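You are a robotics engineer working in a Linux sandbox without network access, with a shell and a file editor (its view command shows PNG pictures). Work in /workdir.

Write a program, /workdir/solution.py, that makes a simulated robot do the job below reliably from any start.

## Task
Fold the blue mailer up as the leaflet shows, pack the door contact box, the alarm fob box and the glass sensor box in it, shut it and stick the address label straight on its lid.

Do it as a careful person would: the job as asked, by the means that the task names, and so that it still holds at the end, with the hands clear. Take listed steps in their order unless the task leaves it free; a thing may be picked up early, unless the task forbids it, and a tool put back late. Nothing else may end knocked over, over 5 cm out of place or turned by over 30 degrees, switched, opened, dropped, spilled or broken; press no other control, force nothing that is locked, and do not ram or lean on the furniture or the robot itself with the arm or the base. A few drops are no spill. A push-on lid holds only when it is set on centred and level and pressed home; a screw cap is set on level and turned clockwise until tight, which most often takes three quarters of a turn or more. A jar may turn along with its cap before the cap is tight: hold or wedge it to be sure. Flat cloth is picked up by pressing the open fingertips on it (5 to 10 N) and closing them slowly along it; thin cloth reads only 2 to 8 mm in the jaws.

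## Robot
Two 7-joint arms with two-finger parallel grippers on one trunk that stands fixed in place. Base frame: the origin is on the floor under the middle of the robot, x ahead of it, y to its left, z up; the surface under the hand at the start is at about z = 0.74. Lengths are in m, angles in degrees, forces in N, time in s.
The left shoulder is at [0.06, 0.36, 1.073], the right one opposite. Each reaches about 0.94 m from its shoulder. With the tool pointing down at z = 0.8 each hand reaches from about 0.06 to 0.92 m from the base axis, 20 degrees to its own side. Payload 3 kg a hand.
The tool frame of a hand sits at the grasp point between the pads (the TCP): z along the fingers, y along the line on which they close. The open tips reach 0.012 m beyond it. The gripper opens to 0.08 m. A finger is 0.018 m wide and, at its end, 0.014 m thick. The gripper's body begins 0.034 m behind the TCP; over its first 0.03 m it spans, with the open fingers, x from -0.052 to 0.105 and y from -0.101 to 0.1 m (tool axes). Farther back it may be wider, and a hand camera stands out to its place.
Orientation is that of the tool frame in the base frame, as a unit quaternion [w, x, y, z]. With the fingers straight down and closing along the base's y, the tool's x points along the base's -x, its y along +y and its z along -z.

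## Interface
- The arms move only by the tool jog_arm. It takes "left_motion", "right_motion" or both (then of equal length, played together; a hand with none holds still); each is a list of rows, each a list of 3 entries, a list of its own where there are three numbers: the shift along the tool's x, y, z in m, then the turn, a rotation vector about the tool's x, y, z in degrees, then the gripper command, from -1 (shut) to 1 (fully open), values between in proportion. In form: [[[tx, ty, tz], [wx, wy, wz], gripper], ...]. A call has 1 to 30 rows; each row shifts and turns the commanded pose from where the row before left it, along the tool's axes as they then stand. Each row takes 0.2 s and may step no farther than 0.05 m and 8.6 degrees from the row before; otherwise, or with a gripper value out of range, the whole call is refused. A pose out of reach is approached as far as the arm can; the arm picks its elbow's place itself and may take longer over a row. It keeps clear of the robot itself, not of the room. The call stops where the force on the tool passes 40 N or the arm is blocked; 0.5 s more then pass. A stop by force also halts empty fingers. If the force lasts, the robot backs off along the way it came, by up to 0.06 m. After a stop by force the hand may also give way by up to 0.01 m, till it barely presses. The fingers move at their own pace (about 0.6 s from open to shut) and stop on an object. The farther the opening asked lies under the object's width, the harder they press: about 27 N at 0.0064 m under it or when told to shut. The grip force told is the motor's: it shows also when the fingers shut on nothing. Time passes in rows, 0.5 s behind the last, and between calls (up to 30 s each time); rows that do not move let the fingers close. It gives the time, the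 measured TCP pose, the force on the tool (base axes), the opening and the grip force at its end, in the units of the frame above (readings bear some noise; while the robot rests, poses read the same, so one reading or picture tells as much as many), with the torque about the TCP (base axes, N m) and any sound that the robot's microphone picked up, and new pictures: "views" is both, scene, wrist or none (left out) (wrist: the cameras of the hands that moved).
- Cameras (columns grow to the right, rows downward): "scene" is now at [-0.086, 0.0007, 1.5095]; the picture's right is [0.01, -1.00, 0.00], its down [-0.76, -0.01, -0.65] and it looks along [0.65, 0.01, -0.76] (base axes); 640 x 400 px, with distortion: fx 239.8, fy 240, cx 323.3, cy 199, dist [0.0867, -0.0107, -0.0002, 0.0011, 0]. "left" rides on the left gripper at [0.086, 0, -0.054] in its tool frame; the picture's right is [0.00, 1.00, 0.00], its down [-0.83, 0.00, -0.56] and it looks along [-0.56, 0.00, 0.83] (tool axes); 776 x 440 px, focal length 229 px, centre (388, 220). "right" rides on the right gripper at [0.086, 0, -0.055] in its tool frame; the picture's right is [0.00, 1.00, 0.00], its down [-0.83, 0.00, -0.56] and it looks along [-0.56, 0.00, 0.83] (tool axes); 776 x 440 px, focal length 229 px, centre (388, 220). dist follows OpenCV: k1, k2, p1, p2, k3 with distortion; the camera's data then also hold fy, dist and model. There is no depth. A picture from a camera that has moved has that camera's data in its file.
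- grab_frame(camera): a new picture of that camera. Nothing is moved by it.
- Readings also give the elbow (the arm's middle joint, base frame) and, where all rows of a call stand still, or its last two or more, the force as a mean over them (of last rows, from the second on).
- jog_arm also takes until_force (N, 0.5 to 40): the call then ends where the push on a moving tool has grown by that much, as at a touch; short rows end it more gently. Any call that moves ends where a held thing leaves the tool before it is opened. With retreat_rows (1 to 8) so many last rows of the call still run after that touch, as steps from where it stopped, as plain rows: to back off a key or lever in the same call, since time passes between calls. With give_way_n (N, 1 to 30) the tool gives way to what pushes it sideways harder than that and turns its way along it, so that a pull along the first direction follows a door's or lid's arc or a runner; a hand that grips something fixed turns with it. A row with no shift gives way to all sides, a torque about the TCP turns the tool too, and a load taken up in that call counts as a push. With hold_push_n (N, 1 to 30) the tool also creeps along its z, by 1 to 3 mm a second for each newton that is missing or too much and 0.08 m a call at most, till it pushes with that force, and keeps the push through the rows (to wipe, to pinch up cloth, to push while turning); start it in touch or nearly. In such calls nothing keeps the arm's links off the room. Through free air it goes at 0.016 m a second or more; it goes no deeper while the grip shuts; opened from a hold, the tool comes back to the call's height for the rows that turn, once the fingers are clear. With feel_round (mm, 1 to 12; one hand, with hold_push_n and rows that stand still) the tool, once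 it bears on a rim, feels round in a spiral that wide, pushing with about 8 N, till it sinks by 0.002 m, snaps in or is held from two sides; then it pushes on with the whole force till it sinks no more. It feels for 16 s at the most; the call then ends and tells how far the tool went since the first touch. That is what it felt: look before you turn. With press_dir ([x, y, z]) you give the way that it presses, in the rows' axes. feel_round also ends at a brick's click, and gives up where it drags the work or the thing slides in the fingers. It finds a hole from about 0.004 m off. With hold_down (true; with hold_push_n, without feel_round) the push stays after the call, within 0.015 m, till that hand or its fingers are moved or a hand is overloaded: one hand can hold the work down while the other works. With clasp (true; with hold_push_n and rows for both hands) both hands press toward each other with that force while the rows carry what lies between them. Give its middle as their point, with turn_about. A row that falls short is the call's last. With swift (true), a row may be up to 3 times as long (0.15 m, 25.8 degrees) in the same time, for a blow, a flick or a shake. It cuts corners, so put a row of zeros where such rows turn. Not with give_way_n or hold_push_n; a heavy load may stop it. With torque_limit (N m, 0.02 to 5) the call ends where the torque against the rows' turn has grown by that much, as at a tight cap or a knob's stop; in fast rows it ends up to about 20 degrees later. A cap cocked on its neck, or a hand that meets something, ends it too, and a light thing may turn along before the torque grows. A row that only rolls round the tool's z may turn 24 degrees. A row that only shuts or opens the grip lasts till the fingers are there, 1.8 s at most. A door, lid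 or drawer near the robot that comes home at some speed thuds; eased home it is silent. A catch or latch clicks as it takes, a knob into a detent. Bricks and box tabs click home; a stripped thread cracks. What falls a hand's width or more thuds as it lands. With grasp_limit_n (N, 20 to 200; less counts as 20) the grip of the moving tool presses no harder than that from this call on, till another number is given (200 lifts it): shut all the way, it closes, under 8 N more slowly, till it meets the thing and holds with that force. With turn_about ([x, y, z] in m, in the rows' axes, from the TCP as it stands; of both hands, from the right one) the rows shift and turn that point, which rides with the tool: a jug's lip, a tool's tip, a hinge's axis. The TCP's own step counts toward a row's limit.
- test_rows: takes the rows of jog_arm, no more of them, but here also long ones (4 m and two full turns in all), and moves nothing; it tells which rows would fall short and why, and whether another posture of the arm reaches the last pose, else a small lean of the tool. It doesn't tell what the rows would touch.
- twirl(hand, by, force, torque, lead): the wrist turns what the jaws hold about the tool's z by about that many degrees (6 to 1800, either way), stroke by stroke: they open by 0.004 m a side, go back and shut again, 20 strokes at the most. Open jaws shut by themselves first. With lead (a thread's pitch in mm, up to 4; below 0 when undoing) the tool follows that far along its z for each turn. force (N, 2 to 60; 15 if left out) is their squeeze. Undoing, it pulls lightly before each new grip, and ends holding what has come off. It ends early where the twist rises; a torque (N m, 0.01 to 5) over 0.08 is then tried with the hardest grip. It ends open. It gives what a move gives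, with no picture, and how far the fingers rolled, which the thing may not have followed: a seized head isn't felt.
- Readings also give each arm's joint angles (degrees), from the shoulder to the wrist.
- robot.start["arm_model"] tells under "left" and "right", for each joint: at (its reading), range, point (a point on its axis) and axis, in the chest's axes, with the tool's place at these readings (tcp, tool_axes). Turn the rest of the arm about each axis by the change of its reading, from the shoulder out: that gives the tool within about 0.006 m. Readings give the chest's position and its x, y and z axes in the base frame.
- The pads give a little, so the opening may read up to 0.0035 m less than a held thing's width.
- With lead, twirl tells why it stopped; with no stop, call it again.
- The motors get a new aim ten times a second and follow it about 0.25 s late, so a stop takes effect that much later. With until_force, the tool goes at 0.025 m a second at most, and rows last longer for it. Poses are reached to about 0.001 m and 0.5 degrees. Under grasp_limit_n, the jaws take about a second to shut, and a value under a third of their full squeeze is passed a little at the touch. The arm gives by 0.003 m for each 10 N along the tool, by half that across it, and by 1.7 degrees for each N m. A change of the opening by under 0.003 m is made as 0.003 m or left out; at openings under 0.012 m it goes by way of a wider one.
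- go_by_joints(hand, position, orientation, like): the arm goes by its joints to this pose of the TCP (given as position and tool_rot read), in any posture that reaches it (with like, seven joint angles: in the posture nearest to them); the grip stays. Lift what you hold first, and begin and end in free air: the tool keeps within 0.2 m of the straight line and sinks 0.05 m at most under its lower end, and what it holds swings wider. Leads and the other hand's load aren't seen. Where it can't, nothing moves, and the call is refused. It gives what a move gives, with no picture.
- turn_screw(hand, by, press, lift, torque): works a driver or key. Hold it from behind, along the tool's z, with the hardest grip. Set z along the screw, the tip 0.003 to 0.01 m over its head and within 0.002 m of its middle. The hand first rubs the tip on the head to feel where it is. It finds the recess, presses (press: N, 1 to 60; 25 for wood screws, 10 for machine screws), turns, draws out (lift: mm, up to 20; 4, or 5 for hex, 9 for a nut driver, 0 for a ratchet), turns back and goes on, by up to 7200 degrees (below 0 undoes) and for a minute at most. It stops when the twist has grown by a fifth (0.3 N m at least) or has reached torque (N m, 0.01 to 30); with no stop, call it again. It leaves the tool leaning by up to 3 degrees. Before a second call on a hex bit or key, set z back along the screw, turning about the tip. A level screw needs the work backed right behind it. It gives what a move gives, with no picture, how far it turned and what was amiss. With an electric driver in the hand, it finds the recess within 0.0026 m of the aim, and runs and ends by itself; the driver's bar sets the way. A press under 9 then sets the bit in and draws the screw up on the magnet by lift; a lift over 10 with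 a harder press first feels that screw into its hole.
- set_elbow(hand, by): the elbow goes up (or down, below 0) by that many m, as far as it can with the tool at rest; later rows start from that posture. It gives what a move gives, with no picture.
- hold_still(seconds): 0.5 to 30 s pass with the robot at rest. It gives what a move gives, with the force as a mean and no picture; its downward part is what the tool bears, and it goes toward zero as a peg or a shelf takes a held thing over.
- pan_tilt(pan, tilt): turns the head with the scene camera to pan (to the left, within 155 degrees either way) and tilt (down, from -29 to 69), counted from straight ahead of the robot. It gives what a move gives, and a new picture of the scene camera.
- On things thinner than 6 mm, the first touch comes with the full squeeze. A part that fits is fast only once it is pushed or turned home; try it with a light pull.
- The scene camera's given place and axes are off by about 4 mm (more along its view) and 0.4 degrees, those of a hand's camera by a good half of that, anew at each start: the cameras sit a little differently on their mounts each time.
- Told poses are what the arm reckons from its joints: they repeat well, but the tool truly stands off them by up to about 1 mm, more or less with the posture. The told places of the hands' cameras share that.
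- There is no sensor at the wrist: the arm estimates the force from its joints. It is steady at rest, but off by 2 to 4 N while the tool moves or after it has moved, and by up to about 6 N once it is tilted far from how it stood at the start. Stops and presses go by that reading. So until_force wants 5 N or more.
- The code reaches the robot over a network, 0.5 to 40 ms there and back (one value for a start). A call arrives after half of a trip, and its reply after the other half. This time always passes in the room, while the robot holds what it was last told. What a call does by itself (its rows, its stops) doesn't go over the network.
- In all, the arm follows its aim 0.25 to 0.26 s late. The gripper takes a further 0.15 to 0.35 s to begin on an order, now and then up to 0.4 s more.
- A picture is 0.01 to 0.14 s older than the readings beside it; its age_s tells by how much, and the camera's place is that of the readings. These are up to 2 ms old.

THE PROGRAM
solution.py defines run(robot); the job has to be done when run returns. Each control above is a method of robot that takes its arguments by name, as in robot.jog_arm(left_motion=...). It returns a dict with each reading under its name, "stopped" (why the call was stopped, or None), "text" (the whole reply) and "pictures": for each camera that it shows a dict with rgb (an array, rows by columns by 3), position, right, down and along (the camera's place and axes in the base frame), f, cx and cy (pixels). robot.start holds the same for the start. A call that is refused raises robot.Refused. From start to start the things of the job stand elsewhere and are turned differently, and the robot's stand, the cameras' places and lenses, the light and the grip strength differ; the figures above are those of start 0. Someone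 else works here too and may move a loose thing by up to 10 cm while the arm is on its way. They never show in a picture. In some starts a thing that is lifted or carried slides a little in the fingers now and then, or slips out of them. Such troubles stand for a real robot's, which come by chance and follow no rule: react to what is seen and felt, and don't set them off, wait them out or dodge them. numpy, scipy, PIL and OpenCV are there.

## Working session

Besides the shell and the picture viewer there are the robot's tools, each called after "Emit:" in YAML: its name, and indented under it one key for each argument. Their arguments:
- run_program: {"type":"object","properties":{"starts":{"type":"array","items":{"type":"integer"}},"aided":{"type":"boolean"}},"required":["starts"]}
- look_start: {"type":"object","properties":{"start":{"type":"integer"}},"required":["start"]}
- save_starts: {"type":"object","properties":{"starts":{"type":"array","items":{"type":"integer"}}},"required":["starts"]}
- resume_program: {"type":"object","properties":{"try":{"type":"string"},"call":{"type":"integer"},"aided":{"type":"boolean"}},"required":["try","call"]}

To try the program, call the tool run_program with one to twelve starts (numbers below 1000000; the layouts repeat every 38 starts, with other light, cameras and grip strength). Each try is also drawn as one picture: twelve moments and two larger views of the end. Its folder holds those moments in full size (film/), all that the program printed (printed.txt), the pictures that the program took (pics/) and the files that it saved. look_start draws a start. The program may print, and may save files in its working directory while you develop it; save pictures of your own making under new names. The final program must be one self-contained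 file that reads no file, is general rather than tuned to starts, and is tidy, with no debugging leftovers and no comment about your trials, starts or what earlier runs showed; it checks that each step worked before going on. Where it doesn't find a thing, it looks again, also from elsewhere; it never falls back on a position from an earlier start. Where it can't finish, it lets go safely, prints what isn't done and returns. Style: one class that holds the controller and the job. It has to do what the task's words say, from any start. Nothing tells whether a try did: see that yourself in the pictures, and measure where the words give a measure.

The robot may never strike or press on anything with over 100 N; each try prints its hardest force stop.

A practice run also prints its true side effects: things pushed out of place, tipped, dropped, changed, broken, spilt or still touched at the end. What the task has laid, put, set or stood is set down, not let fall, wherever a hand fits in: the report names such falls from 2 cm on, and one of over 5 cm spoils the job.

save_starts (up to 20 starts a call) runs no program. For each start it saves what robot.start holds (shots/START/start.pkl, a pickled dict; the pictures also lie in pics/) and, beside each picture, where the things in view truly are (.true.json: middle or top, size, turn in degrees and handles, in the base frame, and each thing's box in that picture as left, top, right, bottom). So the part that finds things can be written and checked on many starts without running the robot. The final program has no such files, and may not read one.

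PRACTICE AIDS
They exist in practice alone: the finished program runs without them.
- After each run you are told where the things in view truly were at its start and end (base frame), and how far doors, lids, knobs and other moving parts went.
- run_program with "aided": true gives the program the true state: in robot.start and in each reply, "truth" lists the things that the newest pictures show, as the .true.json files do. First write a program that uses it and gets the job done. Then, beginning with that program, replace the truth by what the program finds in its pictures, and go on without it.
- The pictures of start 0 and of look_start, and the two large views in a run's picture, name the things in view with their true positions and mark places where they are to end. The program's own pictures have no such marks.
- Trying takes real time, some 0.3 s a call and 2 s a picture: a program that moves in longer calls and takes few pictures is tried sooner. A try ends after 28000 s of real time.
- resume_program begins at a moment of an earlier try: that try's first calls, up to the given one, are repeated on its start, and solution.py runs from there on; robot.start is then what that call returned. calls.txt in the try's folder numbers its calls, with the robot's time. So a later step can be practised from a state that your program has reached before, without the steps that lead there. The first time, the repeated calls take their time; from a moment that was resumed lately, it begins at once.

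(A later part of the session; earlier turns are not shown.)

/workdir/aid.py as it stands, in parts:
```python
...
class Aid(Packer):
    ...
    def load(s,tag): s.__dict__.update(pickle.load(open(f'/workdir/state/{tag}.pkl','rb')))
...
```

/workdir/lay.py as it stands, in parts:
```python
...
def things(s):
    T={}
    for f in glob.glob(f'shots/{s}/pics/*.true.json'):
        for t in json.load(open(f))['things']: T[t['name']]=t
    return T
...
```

```bash
cd /workdir; cat sol_old.py
```

```text
"""Folds a roll-end mailer, packs three boxes into it, shuts it and labels it.

Lengths are in mm, angles in degrees. Moves are written in the mailer's frame: the origin on the
table under the middle of its base, X to the right, Y toward the lid, Z up. Most steps can be
mirrored: the "near" hand is the one on the +X side, the "far" hand the other one.
"""
import re

import cv2
import numpy as np
from scipy.spatial.transform import Rotation

HANDS = ("left", "right")
TABLE = 740.0
POSTURE = [10, -5, 0, 130, 0, 55, 10]
TCP, TIP = (0, 0, 0), (0, 0, 12)


def vec(*values):
    return np.array(values, float)


def turn(axis, angle):
    return Rotation.from_rotvec(vec(*axis) * angle, degrees=True).as_matrix()


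def rx(angle):
    return turn((1, 0, 0), angle)


def ry(angle):
    return turn((0, 1, 0), angle)


def rz(angle):
    return turn((0, 0, 1), angle)


def cos(angle):
    return np.cos(np.radians(angle))


def sin(angle):
    return np.sin(np.radians(angle))


def sweep(start, end, step):
    """The values after start up to end, at most step apart."""
    return np.linspace(start, end, int(np.ceil(abs(end - start) / step)) + 1)[1:]


# Fingers down. ACROSS closes along X with the camera in front, ALONG closes along Y with the camera at +X.
ACROSS = np.array([[0.0, -1, 0], [-1, 0, 0], [0, 0, -1]])
ALONG = rz(90) @ ACROSS


def mirrored(outline):
    return [(-x, y) for x, y in outline[::-1]]


def blank_panels():
    """name: (parent, point on the crease, axis of the crease, outline), all on the flat blank."""
    def whole(half):
        return half + mirrored(half)

    panels = {
        "base": (None, None, None, whole([(93.2, -59), (93.2, 59)])),
        "front": ("base", (0, -59), (-1, 0), whole([(4, -119), (9, -123), (11, -129), (90, -129), (90, -59)])),
        "back": ("base", (0, 59), (1, 0), whole([(90, 59), (90, 130)])),
        "lid": ("back", (0, 130), (1, 0), whole([(82.5, 130), (82.5, 244.6)])),
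        "flap": ("lid", (0, 244.6), (1, 0), whole([(77.5, 244.6), (77.5, 292), (75, 301), (68, 308), (58, 310.5)])),
    }
    ear = [(90, 62), (141, 62.5), (145, 66), (145, 112), (120, 126), (90, 128)]
    wing = [(82, 134), (95, 136), (108, 142), (120, 151), (132, 164), (144.5, 182), (144.5, 217), (82, 239)]
    for side, sign in (("+", 1), ("-", -1)):
        for name, parent, x, outline in (
                ("outer", "base", 93.2, [(93.2, -60), (164.3, -60), (164.3, 60), (93.2, 60)]),
                ("top", "outer" + side, 164.3, [(164.3, -56), (171.1, -56), (171.1, 56), (164.3, 56)]),
                ("inner", "top" + side, 171.1, [(171.1, -56), (241, -53), (241, 53), (171.1, 56)]),
                ("front ear", "front", 89.9, [(x, -y) for x, y in ear[::-1]]),
                ("back ear", "back", 89.9, ear),
                ("wing", "lid", 82, wing)):
            panels[name + side] = (parent, (sign * x, 0), (0, -sign), outline if sign > 0 else mirrored(outline))
    return panels


PANELS = blank_panels()


def folded(angles, name):
    """Rotation and shift that carry a point of a panel from the flat blank to the folded mailer."""
    parent, point, axis, _ = PANELS[name]
    if parent is None:
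        return np.eye(3), np.zeros(3)
    rot, shift = folded(angles, parent)
    hinge, pivot = turn((*axis, 0), angles.get(name, 0)), vec(*point, 1.5)
    return rot @ hinge, rot @ (pivot - hinge @ pivot) + shift


def on_panel(angles, name, x, y, z=0):
    """Where a point of the flat blank goes; z = 0 is the outside of the card, z = 3 its inside."""
    rot, shift = folded(angles, name)
    return rot @ vec(x, y, z) + shift


class Trouble(Exception):
    """A step did not work."""


class Packer:
    def __init__(self, robot):
        self.robot = robot
        self.now = dict(robot.start)
        self.aim = {hand: self.pose(hand) for hand in HANDS}
        self.gap = {hand: self.now[hand + "_width"] * 1000 for hand in HANDS}
        self.origin, self.yaw = vec(500, 0, TABLE), -90.0
        self.side = 1
        self.clicks = 0
        self.braced = False

    # ------------------------------------------------------------------ controller

    def call(self, control, **arguments):
        reply = getattr(self.robot, control)(**arguments)
        self.now.update(reply)
        self.clicks += sum(line.count("click") for line in reply["text"].splitlines() if line.startswith("heard"))
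        return reply

    def pose(self, hand):
        w, x, y, z = self.now[hand + "_tool_rot"]
        return vec(*self.now[hand + "_position"]) * 1000, Rotation.from_quat([x, y, z, w]).as_matrix()

    @property
    def near(self):
        return "right" if self.side > 0 else "left"

    @property
    def far(self):
        return "left" if self.side > 0 else "right"

    @property
    def axes(self):
        return rz(self.yaw) * (self.side, 1, 1)

    def at(self, point, rot, gap=None, part=TIP):
        """The waypoint that puts a part of the hand (tool frame) on a point (mailer frame)."""
        rot = self.axes @ rot
        return self.origin + self.axes @ vec(*point) - rot @ vec(*part), rot * (1, self.side, 1), gap

    def by(self, hand, *shift, gap=None):
        return self.aim[hand][0] + self.axes @ vec(*shift), self.aim[hand][1], gap

    def where(self, hand, part=TIP):
        position, rot = self.pose(hand)
        return self.axes.T @ (position + rot @ (vec(*part) * (1, self.side, 1)) - self.origin)

    def force(self, hand):
        return self.axes.T @ vec(*self.now[hand + "_contact_force"])

    def path(self, ways, step):
        """Row-sized steps through the waypoints of one or both hands, slowing down before each waypoint."""
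        last = {hand: (*self.aim[hand], self.gap[hand]) for hand in ways}
        steps, heading = {hand: [] for hand in ways}, []
        for index in range(max(map(len, ways.values()))):
            legs, fast, slow = {}, 1.0, 1.0
            for hand, way in ways.items():
                (p0, r0, g0), (p1, r1, g1) = last[hand], way[min(index, len(way) - 1)]
                twist = Rotation.from_matrix(r0.T @ r1).as_rotvec(degrees=True)
                last[hand] = (p1, r1, g0 if g1 is None else g1)
                legs[hand] = (p0, r0, g0, twist)
                length, angle = np.linalg.norm(p1 - p0), np.linalg.norm(twist)
                fast, slow = max(fast, length / step, angle / 8), max(slow, length / 5, angle / 4)
            rest = [0.0]
            while rest[-1] < 1 - 1e-6:
                rest.append(rest[-1] + min(1 / fast, max(1 / slow, 0.7 * rest[-1])))
            heading += [index] * (len(rest) - 1)
            for hand, (p0, r0, g0, twist) in legs.items():
                p1, _, g1 = last[hand]
                for share in 1 - vec(*rest[-2::-1]) / rest[-1]:
                    steps[hand].append((p0 + (p1 - p0) * share, r0 @ turn(twist, share), g0 + (g1 - g0) * share))
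        return steps, heading

    def rows(self, hand, steps):
        """The rows of jog_arm for these steps; the hand's aim becomes the last of them."""
        rows = []
        for position, rot, gap in steps:
            p0, r0 = self.aim[hand]
            rows.append([(r0.T @ (position - p0) / 1000).tolist(),
                         Rotation.from_matrix(r0.T @ rot).as_rotvec(degrees=True).tolist(),
                         float(np.clip(gap / 40 - 1, -1, 1))])
            self.aim[hand], self.gap[hand] = (position, rot), gap
        return rows

    def move(self, near=None, far=None, step=40.0, **options):
        """Moves through waypoints (position, rotation, gap). True if until_force ended the move."""
        ways = {hand: way if isinstance(way, list) else [way]
                for hand, way in ((self.near, near), (self.far, far)) if way is not None}
        steps, heading = self.path(ways, step)
        for first in range(0, len(heading), 30):
            motions = {hand + "_motion": self.rows(hand, steps[hand][first:first + 30]) for hand in ways}
            reply = self.call("jog_arm", **motions, **options)
            short = any(np.linalg.norm(self.pose(hand)[0] - self.aim[hand][0]) > 14 for hand in ways)
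            if reply["stopped"] or short:
                self.aim.update({hand: self.pose(hand) for hand in ways})
                if "as much as was asked" in (reply["stopped"] or ""):
                    return True
                if "left the tool" in (reply["stopped"] or ""):
                    index = heading[first + int(re.search(r"row (\d+)", reply["stopped"])[1]) - 1]
                    rest = [ways[hand][min(index, len(ways[hand]) - 1):] if hand in ways else None
                            for hand in (self.near, self.far)]
                    return self.move(*rest, step, **options)
                raise Trouble(reply["stopped"] or "a hand fell short of its aim")
        return False

    def go(self, hand, way, **options):
        return self.move(**{"near" if hand == self.near else "far": way}, **options)

    def swing(self, hand, waypoint):
        """Goes to a waypoint in free air by the joints, which also brings the arm back to its usual posture."""
        position, rot, _ = waypoint
        x, y, z, w = Rotation.from_matrix(rot).as_quat()
        self.call("go_by_joints", hand=hand, position=(position / 1000).tolist(), orientation=[w, x, y, z], like=POSTURE)
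        self.aim[hand] = self.pose(hand)

    def push(self, hand, newton, direction, shifts, **options):
        """Keeps a push along a direction while the hand makes these shifts."""
        position, rot = self.aim[hand]
        steps = [(position + self.axes @ shift, rot, self.gap[hand]) for shift in np.cumsum(shifts, axis=0)]
        direction = rot.T @ self.axes @ vec(*direction)
        reply = self.call("jog_arm", **{hand + "_motion": self.rows(hand, steps)}, hold_push_n=newton,
                          press_dir=(direction / np.linalg.norm(direction)).tolist(), **options)
        self.aim[hand] = self.pose(hand)
        if reply["stopped"]:
            raise Trouble(reply["stopped"])

    def pin(self, hand, newton):
        """Presses down and stays so. A leaning hand gives most along its fingers, so it creeps half that way."""
        fingers = self.axes.T @ self.aim[hand][1][:, 2]
        self.push(hand, newton, fingers + (0, 0, -1), np.zeros((6, 3)), hold_down=True)

    def leave(self, hand, *shift):
        """Backs off into free air, where the measured pose is the commanded one again."""
        self.go(hand, self.by(hand, *shift))
        self.aim[hand] = self.pose(hand)

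    def grip(self, hand, gap):
        self.go(hand, [self.by(hand, 0, 0, 0, gap=gap)] * 3)

    def wait(self, seconds):
        self.call("hold_still", seconds=seconds)

    def note(self, text="", clear=False):
        pass

    # ------------------------------------------------------------------ folding

    def peel(self, edge, inward, rot, radius, gap=0):
        """Lifts a flat panel by the friction of a finger's back on its edge."""
        hand, edge, inward = self.near, vec(*edge, 0), vec(*inward, 0)
        toe = (0, (14 + gap / 2) * np.sign(rot[:, 1] @ inward), 12)
        self.move([self.at(edge - 5 * inward + (0, 0, z), rot, gap, toe) for z in (40, 4)])
        self.move(self.by(hand, 0, 0, -9), step=0.5, until_force=5)
        self.note("table")
        self.move([self.by(hand, *(inward + (0, 0, 0.5))), self.by(hand, *(12 * inward + (0, 0, 0.5)))], step=1, until_force=6)
        self.note("edge")
        arc = [1.5 * (inward * sin(a) + (0, 0, cos(a))) for a in np.arange(0, 52, np.degrees(1.5 / radius))]
        self.push(hand, 11, inward, [vec(0, 0, 0)] * 5 + arc[:25])
        self.push(hand, 9, inward, arc[25:])
        self.note("peel")

    def raise_front(self):
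        lean_back, x = rx(-35) @ ACROSS, 55

        def behind(angle):
            reach = np.interp(angle, [50, 135], [56, 48])
            lean = np.interp(angle, [15, 50, 130, 160], [20, 32, 32, 25])
            return self.at(on_panel({"front": angle}, "front", x, -59 - reach), rx(lean) @ ACROSS, 0, (-9, 0, 12))

        self.move(self.at((x + 60, -150, 150), ALONG, 0), self.at((-130, 30, 170), lean_back, 0))
        self.move(self.at((x, -150, 40), ALONG), [self.at((-45, 18, 100), lean_back), self.at((-45, 18, 14), lean_back)])
        self.move(far=self.at((-45, 18, 8), lean_back), step=1.5)
        self.pin(self.far, 25)
        self.peel((x, -129), (0, 1), ALONG, 70)
        self.leave(self.near, 0, -35, 0)
        self.move([self.at((x, -160, 50), rx(20) @ ACROSS), self.at((x, -145, 14), rx(20) @ ACROSS, 0, (-9, 0, 12)),
                   behind(14)])
        self.note()
        self.move([behind(a) for a in sweep(14, 60, 4)])
        self.note()
        self.move([behind(a) for a in sweep(60, 140, 4)])
        self.note()
        for a in (144, 148, 152, 156):
            self.move(behind(a), step=2)
            self.note(str(a))
        self.wait(3)
        self.note("over")
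        self.move([behind(a) for a in sweep(156, 70, 6)] + [self.at((x + 40, -130, 110), ACROSS)])
        self.leave(self.far, 0, 20, 30)
        self.move(far=[self.at((-80, 40, 130), ACROSS), self.at((-200, 40, 170), ACROSS)])
        self.note("front")

    def carry(self, x, y, yaw):
        """Takes the mailer by its front wall and puts it down at another place."""
        wall = on_panel(self.angles, "front", 40, -59 - 54, 1.5)
        self.move([self.at(wall + (0, 0, 60), ALONG, 40, TCP), self.at(wall, ALONG, 40, TCP)])
        self.grip(self.near, 0)
        self.move(self.by(self.near, 0, 0, 2))
        self.origin, self.yaw = vec(x, y, TABLE), yaw
        self.move([self.at(wall + (0, 0, 2), ALONG, 0, TCP), self.at(wall, ALONG, 0, TCP)], step=12)
        self.grip(self.near, 40)
        self.move(self.by(self.near, 0, 0, 70))
        self.note("carry")

    def wing_grip(self, angles, gap=0):
        """The near hand on its wing, the fingers slanting 20 degrees toward the back wall."""
        rot = folded(angles, "wing+")[0] @ rz(20) @ ry(90) @ ACROSS
        return self.at(on_panel(angles, "wing+", 132, 211, 1.5), rot, gap, TCP)

    def pin_side(self):
        """The far hand pins the end of its side wall, which lies flat."""
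        rot = ry(12) @ rz(-90) @ ACROSS
        self.move(far=[self.at((-225, 0, 130), rot, 50), self.at((-225, 0, 10), rot)])
        self.move(far=self.at((-225, 0, 5), rot), step=1.5)
        self.pin(self.far, 20)

    def take_wing(self):
        holding, y = ry(-15) @ rz(-90) @ ACROSS, 199
        self.move(self.at((170, y, 120), ACROSS, 0), self.at((-120, y, 120), holding, 0))
        self.move(self.at((165, y, 40), ACROSS), self.at((-62, y, 11), holding))
        self.move(far=self.at((-62, y, 5), holding), step=1.5)
        self.pin(self.far, 25)
        self.peel((144.5, y), (-1, 0), ACROSS, 62)
        self.leave(self.near, 35, 0, 0)
        rot, pad = ry(-60) @ rz(20) @ ry(90) @ ACROSS, (0, -40, 12)
        under = [self.at(on_panel({"wing+": a}, "wing+", 82 + r, 207), rot, 80, pad)
                 for a, r in zip(np.linspace(17, 60, 12), np.linspace(54, 39, 12))]
        self.move([self.at((165, 207, 40), rot, 80, pad), self.at((152, 207, 14), rot, 80, pad)] + under)
        self.note("under")
        self.move(self.wing_grip({"wing+": 60}, 12), step=5)
        self.grip(self.near, 0)
        self.note("pinch")
        self.leave(self.far, 0, 0, 30)
        self.move(far=self.by(self.far, -30, 0, 90))

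    def raise_back(self):
        def forth(angle):
            return self.wing_grip({"back": angle, "lid": np.interp(angle, [90, 150], [0, -48]),
                                   "wing+": np.interp(angle, [0, 30, 90, 150], [60, 48, 5, -25])})

        def home(angle):
            return self.wing_grip({"back": angle, "lid": np.interp(angle, [88, 150], [-18, -48]),
                                   "wing+": np.interp(angle, [88, 110], [-8, -25])})

        self.pin_side()
        for a, b in ((0, 15), (15, 30), (30, 60), (60, 100), (100, 135), (135, 147), (147, 152), (152, 157)):
            self.move([forth(a) for a in sweep(a, b, 2.5)])
            self.note(str(b))
        self.wait(3)
        self.note("over")
        self.move([home(a) for a in sweep(157, 88, 3)])
        self.grip(self.near, 40)
        position, rot = self.aim[self.near]
        self.move((position - 60 * rot[:, 2], rot, 40))
        self.note("back")

    def ear_finger(self, wall, angle):
        """The near hand with one finger against the outside of an ear."""
        if wall == "front":
            rot = ry(np.interp(angle, [75, 130], [22, 0])) @ ACROSS
            y, gap, tip, half = -59 - np.interp(angle, [75, 130], [14, 30]), 0, (0, 0, 12), (9, 14, 0)
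            upright = np.interp(angle, [60, 100, 160], [92, 86, 76])
        else:
            swing = np.interp(angle, [12, 95], [1, 0])
            rot = ry(39 * swing) @ rx(np.interp(angle, [12, 95, 160], [0, 12, 16])) @ rz(90 * swing) @ ACROSS
            gap = np.interp(angle, [20, 85], [80, 18])
            y, tip, half = 59 + 38, (0, -gap / 2 - 7, 12), (9, 7, 0)
            upright = np.interp(angle, [100, 160], [82, 68])
        angles = {wall: 88 if self.braced else upright, wall + " ear+": angle}
        outward = -folded(angles, wall + " ear+")[0][:, 2]
        reach = np.interp(angle, [0, 90], [46, 42])
        return self.at(on_panel(angles, wall + " ear+", 90 + reach, y, -np.abs(outward @ rot) @ half), rot, gap, tip)

    def fold_ear(self, wall, last=165):
        start = self.angles[wall + " ear+"] - 18
        position, rot, gap = self.ear_finger(wall, start)
        self.move([(position - depth * rot[:, 2], rot, gap) for depth in (70, 0)])
        self.note("behind")
        for a, b in ((start, 30), (30, 60), (60, 90), (90, 130), (130, last)):
            self.move([self.ear_finger(wall, a) for a in sweep(a, b, 6)])
            self.note(str(b))
        self.wait(2)
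        self.note("over")
        self.move([self.ear_finger(wall, a) for a in sweep(last, 90, 8)])
        self.move([self.by(self.near, 12, -5, 0), self.by(self.near, 12, -20, 60)])
        self.note("ear")

    def upright(self, wall):
        """Stands a wall up again by pressing on the top edge of its ear."""
        def finger(angle, above=0):
            y = -126 if wall == "front" else 126
            return self.at(on_panel({wall: angle, wall + " ear+": 92}, wall + " ear+", 124, y, 1.5) + (0, 0, above),
                           rx(0 if wall == "front" else 15) @ ACROSS, 0)

        self.move([finger(68, 25), finger(68, 3)])
        self.move([finger(a, -1) for a in sweep(68, 92, 2)], until_force=6)
        self.note("upright")
        self.leave(self.near, 0, 0, 25)
        self.note("off")

    def roll_side(self):
        def toe(x, z, lean, gap=0):
            return self.at((x, 0, z), ry(lean) @ ACROSS, gap, (0, gap / 2 + 14, 12))

        def straddle(outer, reach, lean, gap):
            return self.at(on_panel({"outer+": outer}, "outer+", 93.2 + reach, 0), ry(lean) @ ACROSS, gap, (0, -gap / 2, 12))

        self.peel((241, 0), (-1, 0), ACROSS, 75)
        x, _, z = self.where(self.near, (0, 14, 12))
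        self.move(toe(x, z - 1, 26), step=3)
        for k in [(182, 56, 26), (165, 50, 24), (171, 22, 17)]:
            self.move(toe(*k), step=4); self.note(str(k))
        for a, b in ((15, 30), (30, 45), (45, 60), (60, 72)):
            self.move([toe(93.2 + 80 * cos(c), 1.5 + 80 * sin(c), 17) for c in sweep(a, b, 3)]); self.note(str(b))
        self.move(toe(110, 84, 35, 45), step=4); self.note("open")
        for k in [(60, 57, 48, 58), (75, 54, 42, 62), (90, 50, 30, 62), (90, 46, 22, 56), (90, 42, 15, 48), (90, 34, 5, 32), (90, 31, 0, 18)]:
            self.move(straddle(*k), step=4); self.note(str(k))
        self.latch()

    def latch(self):
        """Straddling the rolled wall, creases its top with the palm, then squeezes it and presses the tabs home."""
        def press(x, first, gap):
            self.move(self.at((x, 0, 27), ACROSS, first), step=0.6)
            for z in range(25, 12, -1):
                self.move([self.at((x, 0, z), ACROSS, gap)] * 2, step=0.6)
                if self.clicks >= clicks + 2 or np.linalg.norm(self.force(self.near)) > 33.5:
                    break
            self.wait(2)
            self.note("press")
            self.move([self.at((x, 0, 31), ACROSS, gap)] * 2)

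        clicks = self.clicks
        self.move([self.at((89.8, 0, 33), ACROSS, 8)] * 5)
        for _ in range(3):
            self.move([self.at((83.5, 0, 33), ACROSS, 24)] * 4)
            press(83.5, 24, 33)
            self.move([self.at((89.8, 0, 31), ACROSS, 8.5)] * 6, step=2)
            press(89.8, 8.5, 8.5)
            if self.clicks > clicks:
                return
        raise Trouble("the tabs do not click into their slots")

    def drag(self, x, y):
        """Carries the mailer to another place by the side wall that the near hand straddles."""
        self.leave(self.far, 0, 0, 30)
        self.move(far=self.by(self.far, 0, -20, 120))
        self.move([self.at((89.8, 0, 30), ACROSS, 0)] * 3)
        self.move(self.by(self.near, 0, 0, 2))
        self.origin = vec(x, y, TABLE)
        self.move([self.at((89.8, 0, z), ACROSS) for z in (32, 30)], step=12)
        self.let_go_of_wall()

    def let_go_of_wall(self):
        self.grip(self.near, 30)
        self.move(self.at((89.8, 0, 100), ACROSS))
        self.note("free")

    def pin_wall(self, lean=26, y=-24, gap=32):
        """The far hand, leaning outward, pins the top of its finished side wall."""
        rot, heel = ry(-lean) @ rz(-90) @ ACROSS, (9, 0, 12)
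        self.move(far=[self.at((x, y, z), rot, gap, heel) for x, z in ((-140, 130), (-90, 82))])
        self.move(far=self.at((-90, y, 74), rot, gap, heel), step=1.5)
        self.pin(self.far, 26)

    # ------------------------------------------------------------------ packing

    def pick(self, centre, yaw, width):
        """The left hand takes a box of the tray by the upper half of its long sides."""
        rot = rz((yaw + 110) % 180 - 110 - 90) @ ACROSS

        def above(height, gap):
            return vec(*centre, TABLE + height + 12) + 6 * rot[:, 0], rot, gap

        self.go("left", [above(150, width + 20), above(13, width + 20)])
        self.note("down")
        self.go("left", [above(13, 0)] * 4, grasp_limit_n=20)
        self.note("grip")
        self.go("left", above(150, 0))
        self.note("up")

    def put(self, x, width):
        """Lowers the held box into the mailer. Beside a wall the hand leans inward, to reach down to the floor."""
        lean = -15 * np.sign(x) if abs(x) > 20 else 0
        rot, low = ry(lean) @ ACROSS, 19 if lean else 29.5
        self.go("left", [self.at((0, -12, 150), ACROSS), self.at((x * 0.7, -2, 85), rot), self.at((x, -2, 45), rot)])
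        self.go("left", self.at((x, -2, low), rot), step=2, until_force=6)
        self.note("low", True)
        self.grip("left", width + 5)
        self.note("open", True)
        self.go("left", [self.at((x * 0.7, -2, 85), rot), self.at((0, -12, 150), ACROSS)])

    # ------------------------------------------------------------------ shutting

    def on(self, angles, panel, point, rot, gap, part=TIP):
        """Like at, with the point and the orientation given for the flat blank and carried along with a panel."""
        return self.at(on_panel(angles, panel, *point), folded(angles, panel)[0] @ rot, gap, part)

    def brace_lid(self):
        """The far hand pins the front wall with one finger, while the end of its body keeps the lid from tipping forward."""
        rot, finger = rz(-90) @ ACROSS, (0, -33, 12)
        self.move(far=[self.at((-34, y, z), rot, 52, finger) for y, z in ((-110, 150), (-95, 85), (-59, 78))])
        self.move(far=self.at((-34, -59, 72), rot, 52, finger), step=1.5)
        self.pin(self.far, 22)

    def around(self, panel, angle, lid):
        """The near hand with one finger on the outside of a wing or the flap, the other one behind the lid."""
        if panel == "flap":
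            hinge, out, rot = vec(40, 244.6, 1.5), vec(0, 1, 0), rx(-90) @ ALONG
            reach = np.interp(angle, [90, 150], [50, 42])
        else:
            hinge, out, rot = vec(82, 202, 1.5), vec(1, 0, 0), rz(18) @ ry(90) @ ACROSS
            reach = np.interp(angle, [90, 155], [46, 35])
        up = vec(0, 0, 1)
        normal = out * sin(angle) - up * cos(angle)
        tip = hinge + reach * (out * cos(angle) + up * sin(angle)) + normal * (1.5 + np.abs(normal @ rot) @ (9, 7, 0))
        gap = 62 if angle < 100 else tip[2] - 7 + np.interp(angle, [100, 135], [20, 0])
        return self.on({"back": 88, "lid": lid}, "lid", tip, rot, gap, (0, gap / 2 + 7, 12))

    def fold_wing(self, last=156):
        lid, start = self.angles["lid"], self.angles["wing+"] - 22
        position, rot, gap = self.around("wing+", start, lid)
        self.move([(position - depth * rot[:, 2], rot, gap) for depth in (50, 0)])
        self.note("behind")
        for a, b in ((start, 20), (20, 50), (50, 90), (90, 130), (130, last)):
            self.move([self.around("wing+", a, lid) for a in sweep(a, b, 6)])
            self.note(str(b))
        self.wait(2)
        self.note("over")
        self.move([self.around("wing+", a, lid) for a in sweep(last, 75, 8)])
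        self.move(self.by(self.near, 50, 0, 20))
        self.note("wing")

    def flap_grip(self, lid, flap, gap=0, y=288):
        return self.on({"back": 88, "lid": lid, "flap": flap}, "flap", (40, y, 1.5), rx(-90) @ ALONG, gap, TCP)

    def bend_flap(self):
        lid = self.angles["lid"]
        self.move([self.flap_grip(lid, 0, 60, y) for y in (350, 288)])
        self.grip(self.near, 0)
        self.note("pinch")
        for a, b in ((0, 30), (30, 70), (70, 110)):
            self.move([self.flap_grip(np.interp(a, [0, 90], [lid, -68]), a) for a in sweep(a, b, 5)])
            self.note(str(b))
        self.wait(2)
        self.move([self.flap_grip(np.interp(a, [53, 110], [-20, -68]), a) for a in sweep(110, 53, 4)])
        self.grip(self.near, 50)
        self.move(self.flap_grip(-20, 53, 50, 350))
        self.note("bent")

    def ridge(self, slope, flap, gap=None):
        """The near hand astride the flap's crease, with the lid at this slope and the flap squeezed to this angle."""
        angles = {"back": 90, "lid": 90 - slope, "flap": flap}
        rot = rx(np.interp(slope, [0, 33, 120], [6, 15, -22])) @ ALONG
        touch = on_panel(angles, "lid", 25, 244.6 - 36)
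        if gap is None:
            normal = folded(angles, "flap")[0][:, 2]
            gap = (touch - on_panel(angles, "flap", 25, 244.6)) @ normal / abs(rot[:, 1] @ normal)
        return self.at(touch, rot, gap, (0, np.sign(rot[1, 1]) * gap / 2, 12))

    def tuck(self):
        def squeezed(slope):
            return self.ridge(slope, np.interp(slope, [33, 120], [122, 150]))

        self.move([squeezed(s) for s in sweep(122, 62, 5)])
        self.note("52", True)
        self.leave(self.far, -20, 0, 30)
        self.move(far=self.by(self.far, -60, 0, 60))
        self.note("left")
        self.move([squeezed(s) for s in sweep(62, 33, 3)])
        self.note("33")
        self.move([squeezed(s) for s in sweep(33, 22, 3)])
        self.note("22")
        self.move([self.ridge(22, 0, gap) for gap in (45, 55, 62)])
        self.note("open")
        self.move([self.ridge(s, 0, 62) for s in sweep(22, 4, 2)])
        self.note("4")
        self.move(self.ridge(-4, 0, 62), step=0.6, until_force=18)
        self.note("home")
        self.wait(2)
        self.leave(self.near, 0, 0, 8)
        self.note("off")
        self.move(self.by(self.near, 0, 0, 80))
        self.note("shut")
```

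```bash
cd /workdir; cat aid.py; echo ------; cat t8.py; echo ------; cat solution.py | tail -80; echo -----; cat lay.py; echo ----; cat crop.py
```

```text
import sys,pickle,os,traceback
from sol import *
import model
np.set_printoptions(suppress=True)
NAMES={'front wall':'front','back wall':'back','lid':'lid','tuck flap':'flap'}; SH={'front':'F','back':'B','lid':'L','flap':'T'}
for w,s,S in (('right','+','R'),('left','-','L')):
    for n,k,c in (('outer wall','outer','o'),('wall top','top','t'),('inner wall','inner','i'),('front ear','front ear','f'),('back ear','back ear','b'),('lid wing','wing','w')):
        NAMES[w+' '+n]=k+s; SH[k+s]=S+c
class Aid(Packer):
    keepers=None; only=''
    def __init__(s,robot):
        super().__init__(robot); s.T={}; s.n=0; s.angles={}; s.keep(robot.start); s.said=''
    def keep(s,r):
        s.seen=set()
        for t in r.get('truth') or []: s.T[t['name']]=t; s.seen.add(t['name'])
    def call(s,c,**k):
        r=super().call(c,**k); s.n+=1; s.keep(r)
        for l in r.get('text','').split('\n'):
            if not l.startswith(('clock','left_','right_','chest','head','left joints','right joints','truth','picture')) and l.strip() and 'as much as was asked' not in l and l!='taken': print('   >>',s.n,l[:130])
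        return r
    def true_angles(s): return {NAMES[n[12:]]:t['now'] for n,t in s.T.items() if n[12:] in NAMES}
    def see(s,grab=True):
        if grab: s.call('grab_frame',camera='scene')
        m=s.T['blue mailer']; s.origin=vec(m['centre'][0]*1000,m['centre'][1]*1000,TABLE); s.yaw=m['yaw']
        a=s.true_angles(); sw={'+':'-','-':'+'}
        s.angles={(k[:-1]+sw[k[-1]] if s.side<0 and k[-1] in sw else k):v for k,v in a.items()}
    def note(s,text='',clear=False):
        if s.keepers is not None and text not in s.keepers and text not in ('at','end'): return
        a=s.true_angles(); m=s.T['blue mailer']
        if s.only: a={k:v for k,v in a.items() if SH[k] in s.only.split()}
        o=f"{text} c{s.n} ["+' '.join('%s%.0f%s'%(SH[k],a[k],'' if 'blue mailer '+n in s.seen else '?') for n,k in NAMES.items() if k in a and abs(a[k])>=1.5)+']'
        o+=f" M{np.round(s.axes.T@(vec(*m['centre'])*1000-s.origin)).astype(int)}{m['yaw']-s.yaw:+.0f}/{m['tilt']}"+('' if 'blue mailer' in s.seen else '?')
        for h in (s.near,s.far):
            t=f" {h[0]}{np.round(s.where(h),1)} f{np.round(s.force(h)).astype(int)} w{s.now[h+'_width']*1000:.0f}"
            key=t.split(' f')[0]
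            if h==s.near or key!=s.said: o+=t
            if h==s.far: s.said=key
        print(' '.join(o.split()).replace('[ ','[').replace('. ',' ').replace('.]',']').replace(' ]',']'))
        if clear: s.clr()
    def clr(s,lim=4):
        m=s.T['blue mailer']; o=vec(m['centre'][0]*1000,m['centre'][1]*1000,TABLE); M=rz(m['yaw'])
        print('   ~',model.clear({h[0]:(M.T@(s.pose(h)[0]-o),M.T@s.pose(h)[1],s.now[h+'_width']*1000) for h in HANDS},{SH[k]:v for k,v in s.true_angles().items()},lim),s.q())
    def q(s): return ' '.join(h[0]+str(np.round(s.now[h+'_joint angles']).astype(int).tolist()).replace(' ','') for h in HANDS)
    def save(s,tag):
        pickle.dump({k:v for k,v in s.__dict__.items() if k not in ('robot','now','only','quiet','keepers')},open(f'/workdir/state/{tag}.pkl','wb')); print(f'== saved {tag} at call {s.n}')
    def sync(s,n):
        s.n=n; s.aim={h:s.pose(h) for h in HANDS}; s.gap={h:s.now[h+'_width']*1000 for h in HANDS}
    def mute(s,*keep):
        s.keepers=keep
    def load(s,tag): s.__dict__.update(pickle.load(open(f'/workdir/state/{tag}.pkl','rb')))
def main(f):
    def run(robot):
        b=Aid(robot)
        try: f(b)
        except Trouble as e:
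            print('TROUBLE',e,[l.lineno for l in traceback.extract_tb(e.__traceback__)]); b.note('at',True)
            for c in HANDS: b.call('grab_frame',camera=c)
    return run
------
import pickle,time,sys
from sol import *
import lay
np.set_printoptions(precision=1,suppress=True)
def mk(p):
    rgb=p['rgb'].astype(np.float32); top=rgb.max(2); grey=(top-rgb.min(2)<.25*top)&(top>80)
    h=np.zeros(rgb.shape[:2],np.float32); h[280:,:]=1
    return dict(colour=rgb/np.median(rgb[grey],0),position=vec(*p['position'])*1000,axes=vec(p['right'],p['down'],p['along']),f=p['f'],centre=vec(p['cx'],p['cy'])-.5,hidden=h)
for s in range(int(sys.argv[1]),int(sys.argv[2])):
    d=pickle.load(open(f'shots/{s}/start.pkl','rb')); T=lay.things(s); V={h:mk(d['pictures'][h]) for h in HANDS}; o=f'{s}'; t0=time.time()
    def err(p,n,add=0,mod=360):
        if p is None: return 'NONE'
        if n not in T: return 'noT'
        t=T[n]; e=p-vec(t['centre'][0]*1000,t['centre'][1]*1000,t['yaw']+add); e[2]=(e[2]+mod/2)%mod-mod/2; return str(e.round(0).astype(int))
    o+=' M'+err(locate(list(V.values()),'blue',mailer_faces({}),vec(500,0,-90),260,70,6),'blue mailer')
    tr=locate([V['left']],'yellow',[rectangle(*TRAY)],vec(550,400,-90),250,90,5); o+=' tray'+err(tr,'yellow pick tray',0,180)
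    for n,(w,l,h,tint,_) in GOODS.items():
        if tr is not None: o+=' '+tint+err(locate([V['left']],tint,cuboid(w,l,4,4+h),tr,200,90,2.5),n,90,180)
    o+=' lab'+err(locate([V['right']],'white',[rectangle(*LABEL,75)],vec(550,-360,-90),220,60,3),'address label')
    print(o,'%.1fs'%(time.time()-t0))
------
import sys; sys.path.insert(0,'/workdir')
from aid import *
@main
def run(b):
    b.load('shut'); b.sync(310); b.only='L T'
    def L(t):
        b.call('grab_frame',camera='scene'); a=b.true_angles(); print(t,round(b.now['clock']),a['lid'],a['flap'],'blue mailer lid' in b.seen,np.round(b.force('left'),1))
    b.move(b.at((0,-35,130),ACROSS,30))
    for z in (76,73,71,68):
        b.move([b.at((0,-35,80),ACROSS,30)],step=10); b.move([b.at((0,-35,z),ACROSS,30)],step=2); L(f'in {z}')
        b.move(b.at((0,-35,125),ACROSS,30)); L('out')
    for i in range(3): b.wait(30); L('wait')
    # nudge the mailer sideways
    b.move([b.at((125,0,125),ALONG,0),b.at((125,0,50),ALONG,0)]); b.move(b.at((97,0,50),ALONG,0),step=4); L('nudged')
    b.wait(5); L('later')
-----
import json,glob,numpy as np,cv2,model
from lib import *
from geo import *
def things(s):
    T={}
    for f in glob.glob(f'shots/{s}/pics/*.true.json'):
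        for t in json.load(open(f))['things']: T[t['name']]=t
    return T
def rect(c,sz,yaw): return np.array([(V(a*sz[0]/2,b*sz[1]/2,0)@rz(yaw).T)[:2]+c[:2] for a,b in((1,1),(1,-1),(-1,-1),(-1,1))])
if __name__=='__main__':
  S=200;tiles=[]
  for s in range(38):
    T=things(s); c=load(f'shots/{s}/pics/000_scene')
    xs,ys=np.meshgrid(np.arange(1.1,.1,-1/S),np.arange(.65,-.65,-1/S),indexing='ij')
    uv=proj(c,np.c_[xs.ravel(),ys.ravel(),np.full(xs.size,.74)]).reshape(*xs.shape,2).astype(np.float32)
    im=cv2.remap(c['rgb'],uv[...,0],uv[...,1],cv2.INTER_LINEAR)
    px=lambda P:np.int32(np.c_[(.65-P[:,1])*S,(1.1-P[:,0])*S])
    m=T['blue mailer']
    l=T.get('address label')
    if l: cv2.polylines(im,[px(rect(V(*l['centre'])+rz(l['yaw'])@V(0,.038,0),(.12,.118),l['yaw']))],True,(255,0,0))
    cv2.putText(im,f"{s} {m['yaw']:.0f}",(2,12),0,.45,(255,255,0),1)
    tiles.append(im)
  tiles+=[tiles[0]*0]*2
  Image.fromarray(np.vstack([np.hstack(tiles[i:i+8]) for i in range(0,40,8)])).save('m1.png')
----
import sys,glob
from geo import *
run,cam,x,y,z,half=sys.argv[1],sys.argv[2],*map(float,sys.argv[3:7])
f=sorted(glob.glob(f'runs/{run}*/pics/*{cam}.png')); ims=[]
for p in f:
    c=load(p[:-4]); u,v=proj(c,[x,y,z])[0]; ims.append(Image.fromarray(c['rgb']).crop((int(u-half),int(v-half),int(u+half),int(v+half))).resize((400,400),Image.LANCZOS))
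n=min(3,len(ims)); o=Image.new('RGB',(400*n,400*((len(ims)+n-1)//n)))
for i,m in enumerate(ims): o.paste(m,(i%n*400,i//n*400))
o.save('m0.png'); print(f)
```

View /workdir/start0/pics/000_scene.png

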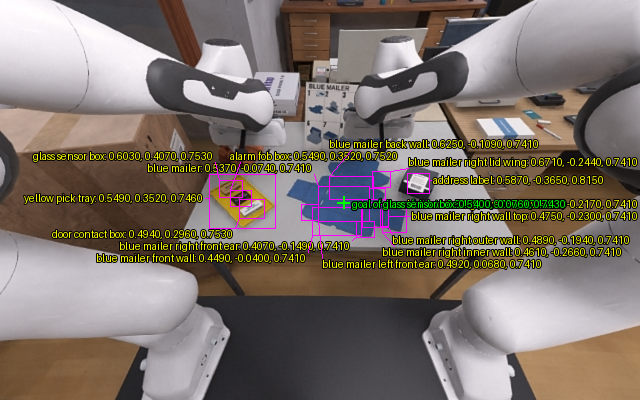

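```bash
cd /workdir; cat model.py | head -60; cat arm.py; cat off.py; python - <<'E'
import lay,pickle
T=lay.things(37)
for n,t in T.items():
    if not n.startswith('blue mailer '): print({k:v for k,v in t.items() if k not in('box',)})
d=pickle.load(open('shots/37/start.pkl','rb'))
print(d.keys()); print({k:(v if k!='rgb' else v.shape) for k,v in d['pictures']['scene'].items()}); print({k:(v if k!='rgb' else v.shape) for k,v in d['pictures']['left'].items()})
E
ls runs | tail -5; ls state
```

```text
from lib import *
def sym(h): return h+[(-x,y) for x,y in h[::-1]]
def mir(p): return [(-x,y) for x,y in p[::-1]]
EAR=[(90,62),(141,62.5),(145,66),(145,112),(120,126),(90,128)]
RIGHT={'o':[(93.2,-60),(164.3,-60),(164.3,60),(93.2,60)],'t':[(164.3,-56),(171.1,-56),(171.1,56),(164.3,56)],
 'i':[(171.1,-56),(241,-53),(241,53),(171.1,56)],'b':EAR,'f':[(x,-y) for x,y in EAR[::-1]],
 'w':[(82,134),(95,136),(108,142),(120,151),(132,164),(144.5,182),(144.5,217),(82,239)]}
PAN={'0':(None,None,None,sym([(93.2,-59),(93.2,59)])),
 'F':('0',(0,-59),(-1,0),sym([(0,-118),(7.5,-121),(11,-129),(90,-129),(90,-59)])[:-1]),
 'B':('0',(0,59),(1,0),sym([(90,59),(90,130)])),
 'L':('B',(0,130),(1,0),sym([(82.5,130),(82.5,245)])),
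 'T':('L',(0,244.6),(1,0),sym([(77.5,244.6),(77.5,292),(75,301),(68,308),(58,310.5)]))}
for S,s in (('R',1),('L',-1)):
    for k,par,x in (('o','0',93.2),('t',S+'o',164.3),('i',S+'t',171.1),('f','F',89.9),('b','B',89.9),('w','L',82)):
        PAN[S+k]=(par,(s*x,0),(0,-s),RIGHT[k] if s>0 else mir(RIGHT[k]))
def frames(ang):
    """flat (x,y,z) -> folded, mm"""
    T={'0':(np.eye(3),np.zeros(3))}
    for k,(par,piv,ax,_) in PAN.items():
        if par is None: continue
        R=Rot.from_rotvec(V(*ax,0)*ang.get(k,0),degrees=True).as_matrix(); c=V(*piv,1.5)
        Rp,tp=T[par]; T[k]=(Rp@R,Rp@(c-R@c)+tp)
    return T
def on(ang,k,x,y,z=0):
    R,t=frames(ang)[k]; return R@V(x,y,z)+t
def _fill(poly,st=3):
    P=np.array(poly,np.float32); lo,hi=P.min(0),P.max(0)
    G=[(x,y) for x in np.arange(lo[0],hi[0],st) for y in np.arange(lo[1],hi[1],st) if cv2.pointPolygonTest(P,(float(x),float(y)),False)>0]
    for a,b in zip(P,np.roll(P,-1,0)):
        G+=list(np.linspace(a,b,int(np.linalg.norm(b-a)/2)+2))
    return np.c_[np.array(G),np.full(len(G),1.5)]
FILL={k:_fill(v[3]) for k,v in PAN.items()}
def parts(w):
    h=w/2; c,s=np.cos(np.radians(34)),np.sin(np.radians(34))
    P={'body':((0,0,-66),(28,101,31),np.eye(3)),'rear':((-42,0,-68),(14,21,18),np.eye(3)),'cam':((95,0,-68),(21,21,12),ry(-34)),
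       'arm':((55,0,-86),(32,10,5),ry(-20)),'wrist':((0,0,-180),(46,46,75),np.eye(3))}
    for n,g in (('+',1),('-',-1)):
        P['tip'+n]=((0,g*(h+7),2.5),(9,7,9.5),np.eye(3)); P['fin'+n]=((0,g*(h+15),-16),(10,4,11),rx(g*30)); P['root'+n]=((0,g*(h+17),-30),(10.5,8,6),np.eye(3))
    return P
def _surf(c,e,R):
    G=np.stack(np.meshgrid(*[np.linspace(-1,1,max(2,int(x/3))) for x in e]),-1).reshape(-1,3)
    G=G[np.abs(G).max(1)>.999]*e; return G@R.T+c
def dist(pts,c,e,R):
    q=np.abs((pts-c)@R)-e
    return (np.linalg.norm(np.maximum(q,0),axis=1)+np.minimum(q.max(1),0)).min()
def boxes(tcp,R,w): return {n:(tcp+R@V(*c),V(*e),R@Q) for n,(c,e,Q) in parts(w).items()}
def clear(hands,ang,lim=5,skip=()):
    """hands: {name:(tcp mm,R,w mm)} in the mailer frame"""
    T=frames(ang); out=[]; B={h:boxes(*v) for h,v in hands.items()}
    for h,bx in B.items():
        for n,b in bx.items():
            z=b[0][2]-np.abs(b[2][2])@b[1]
            if z<lim: out.append(f'{h}.{n}/tab {z:.0f}')
            for k in PAN:
                d=dist(FILL[k]@T[k][0].T+T[k][1],*b)-1.5
                if d<lim: out.append(f'{h}.{n}/{k} {d:.0f}')
    if len(B)==2:
        a,b=B.values(); best=min((dist(_surf(*x),*y),n,m) for n,x in a.items() for m,y in b.items())
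        if best[0]<40: out.append('HANDS %.0f %s/%s'%best)
    return ', '.join(o for o in out if not any(k in o for k in skip))
import pickle
from lib import *
AM=pickle.load(open('/workdir/shots/29/start.pkl','rb'))['arm_model']
CH=V(0,0,1.073)
def fk(h,q):
    m=AM[h]; R=np.eye(3); t=np.zeros(3); P=[];A=[]
    for p,a,d in zip(np.array(m['point']),np.array(m['axis']),np.radians(q-np.array(m['at']))):
        P.append(R@p+t+CH); A.append(R@a); Q=Rot.from_rotvec(a*d).as_matrix(); t=t+R@(p-Q@p); R=R@Q
    return R@np.array(m['tcp'])+t+CH,R@np.array(m['tool_axes']).T,np.array(P),np.array(A)
HOME=V(10,-5,0,130,0,55,10)
def ik(h,p,R,q,n=30):
    rg=np.array(AM[h]['range']); q=q.copy(); mid=rg.mean(1); half=(rg[:,1]-rg[:,0])/2
    for i in range(n):
        p0,R0,P,A=fk(h,q); e=np.r_[p-p0,Rot.from_matrix(R@R0.T).as_rotvec()*.3]
        J=np.vstack([np.cross(A,p0-P).T,A.T*.3]); Ji=J.T@np.linalg.inv(J@J.T+1e-5*np.eye(6))
        u=(q-mid)/half; g=-u**9*1.0-V(0,0,.05,0,.5,0,0)*np.radians(q)
        dq=Ji@e+(np.eye(7)-Ji@J)@g*.5
        q=np.clip(q+np.degrees(dq*min(1,.2/np.abs(dq).max())),rg[:,0],rg[:,1])
    return q,np.linalg.norm(e)*1000,np.minimum(q-rg[:,0],rg[:,1]-q)
def follow(h,poses,q=None,o=(.5,0),yaw=-90):
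    """poses: (tcp mm, R) in the mailer frame"""
    q=HOME.copy() if q is None else q; M=rz(yaw); out=[]
    for p,R in poses:
        p=V(*o,.74)+M@p/1000; R=M@R; p0,R0,*_=fk(h,q); rv=Rot.from_matrix(R0.T@R).as_rotvec(); n=int(np.linalg.norm(rv)/.25)+1
        for k in range(1,n+1): q,e,m=ik(h,p0+(p-p0)*k/n,R0@Rot.from_rotvec(rv*k/n).as_matrix(),q,8 if k<n else 15)
        out.append((q,e,m))
    return out
def show(o): q,e,m=o; return f"q{np.round(q).astype(int)} err{e:.0f} margin{m.min():.0f}@{m.argmin()+1}"
import pickle,model
from sol import *
from aid import SH
class Dummy:
    start=pickle.load(open('/workdir/shots/37/start.pkl','rb'))
def make():
    b=Packer(Dummy); b.origin=vec(0,0,0); b.yaw=0; return b
def chk(near,far,ang,lim=6,skip=()):
    H={n:(w[0],w[1],w[2] or 0) for n,w in (('n',near),('f',far)) if w is not None}
    return model.clear(H,{SH[k]:v for k,v in ang.items()},lim,skip)
LEFT={'outer-':90,'top-':80,'inner-':100,'front ear-':90,'back ear-':90,'front':88,'back':88,'lid':-19,'wing-':-4}
{'name': 'blue mailer', 'centre': [0.575, -0.014, 0.741], 'size': [0.186, 0.118, 0.003], 'yaw': -118.0, 'tilt': 0, 'foot_top_z': [0.74, 0.743]}
{'name': 'door contact box', 'centre': [0.558, 0.391, 0.753], 'size': [0.085, 0.036, 0.018], 'yaw': 24.0, 'tilt': 0, 'foot_top_z': [0.744, 0.762]}
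{'name': 'alarm fob box', 'centre': [0.522, 0.46, 0.752], 'size': [0.07, 0.044, 0.017], 'yaw': 27.0, 'tilt': 0, 'foot_top_z': [0.744, 0.761]}
{'name': 'glass sensor box', 'centre': [0.487, 0.53, 0.753], 'size': [0.075, 0.042, 0.018], 'yaw': 30.0, 'tilt': 0, 'foot_top_z': [0.744, 0.762]}
{'name': 'address label', 'centre': [0.544, -0.32, 0.815], 'size': [0.06, 0.09, 0.0], 'yaw': -125.0, 'tilt': 0, 'foot_top_z': [0.814, 0.816]}
{'name': 'yellow pick tray', 'centre': [0.522, 0.46, 0.746], 'size': [0.15, 0.25, 0.012], 'yaw': 27.0, 'tilt': 0, 'foot_top_z': [0.74, 0.752]}
dict_keys(['stopped', 'text', 'clock', 'left_position', 'left_tool_rot', 'left_contact_force', 'left_ft_torque', 'left_width', 'left_grip_force', 'left_joint angles', 'left_elbow', 'right_position', 'right_tool_rot', 'right_contact_force', 'right_ft_torque', 'right_width', 'right_grip_force', 'right_joint angles', 'right_elbow', 'chest position', 'chest axes', 'head pan, tilt', 'pictures', 'arm_model'])
{'position': array([-0.0864,  0.0094,  1.5098]), 'right': array([ 0.1206, -0.9927,  0.    ]), 'down': array([-0.7555, -0.0918, -0.6487]), 'along': array([ 0.6439,  0.0782, -0.7611]), 'f': 259.7, 'cx': 323.3, 'cy': 199.0, 'fy': 259.9, 'dist': array([ 0.0867, -0.0107, -0.0002,  0.0011,  0.    ]), 'model': 'radial', 'age_s': 0.03, 'rgb': (400, 640, 3)}
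{'position': array([0.4124, 0.3649, 1.0908]), 'right': array([ 0.0011,  1.    , -0.0003]), 'down': array([ 0.8273, -0.0008,  0.5617]), 'along': array([ 0.5617, -0.0009, -0.8273]), 'f': 229.1, 'cx': 388.0, 'cy': 220.0, 'age_s': 0.043, 'rgb': (440, 776, 3)}
060_start37
061_start37
062_start37
063_start37
064_start37
back.pkl
ears1.pkl
ears2.pkl
flap1.pkl
flap2.pkl
front.pkl
label0.pkl
label1.pkl
label2.pkl
packed.pkl
pin2.pkl
shut.pkl
shut2.pkl
side1.pkl
side2.pkl
up1.pkl
wing.pkl
wing1.pkl
wing2.pkl
```

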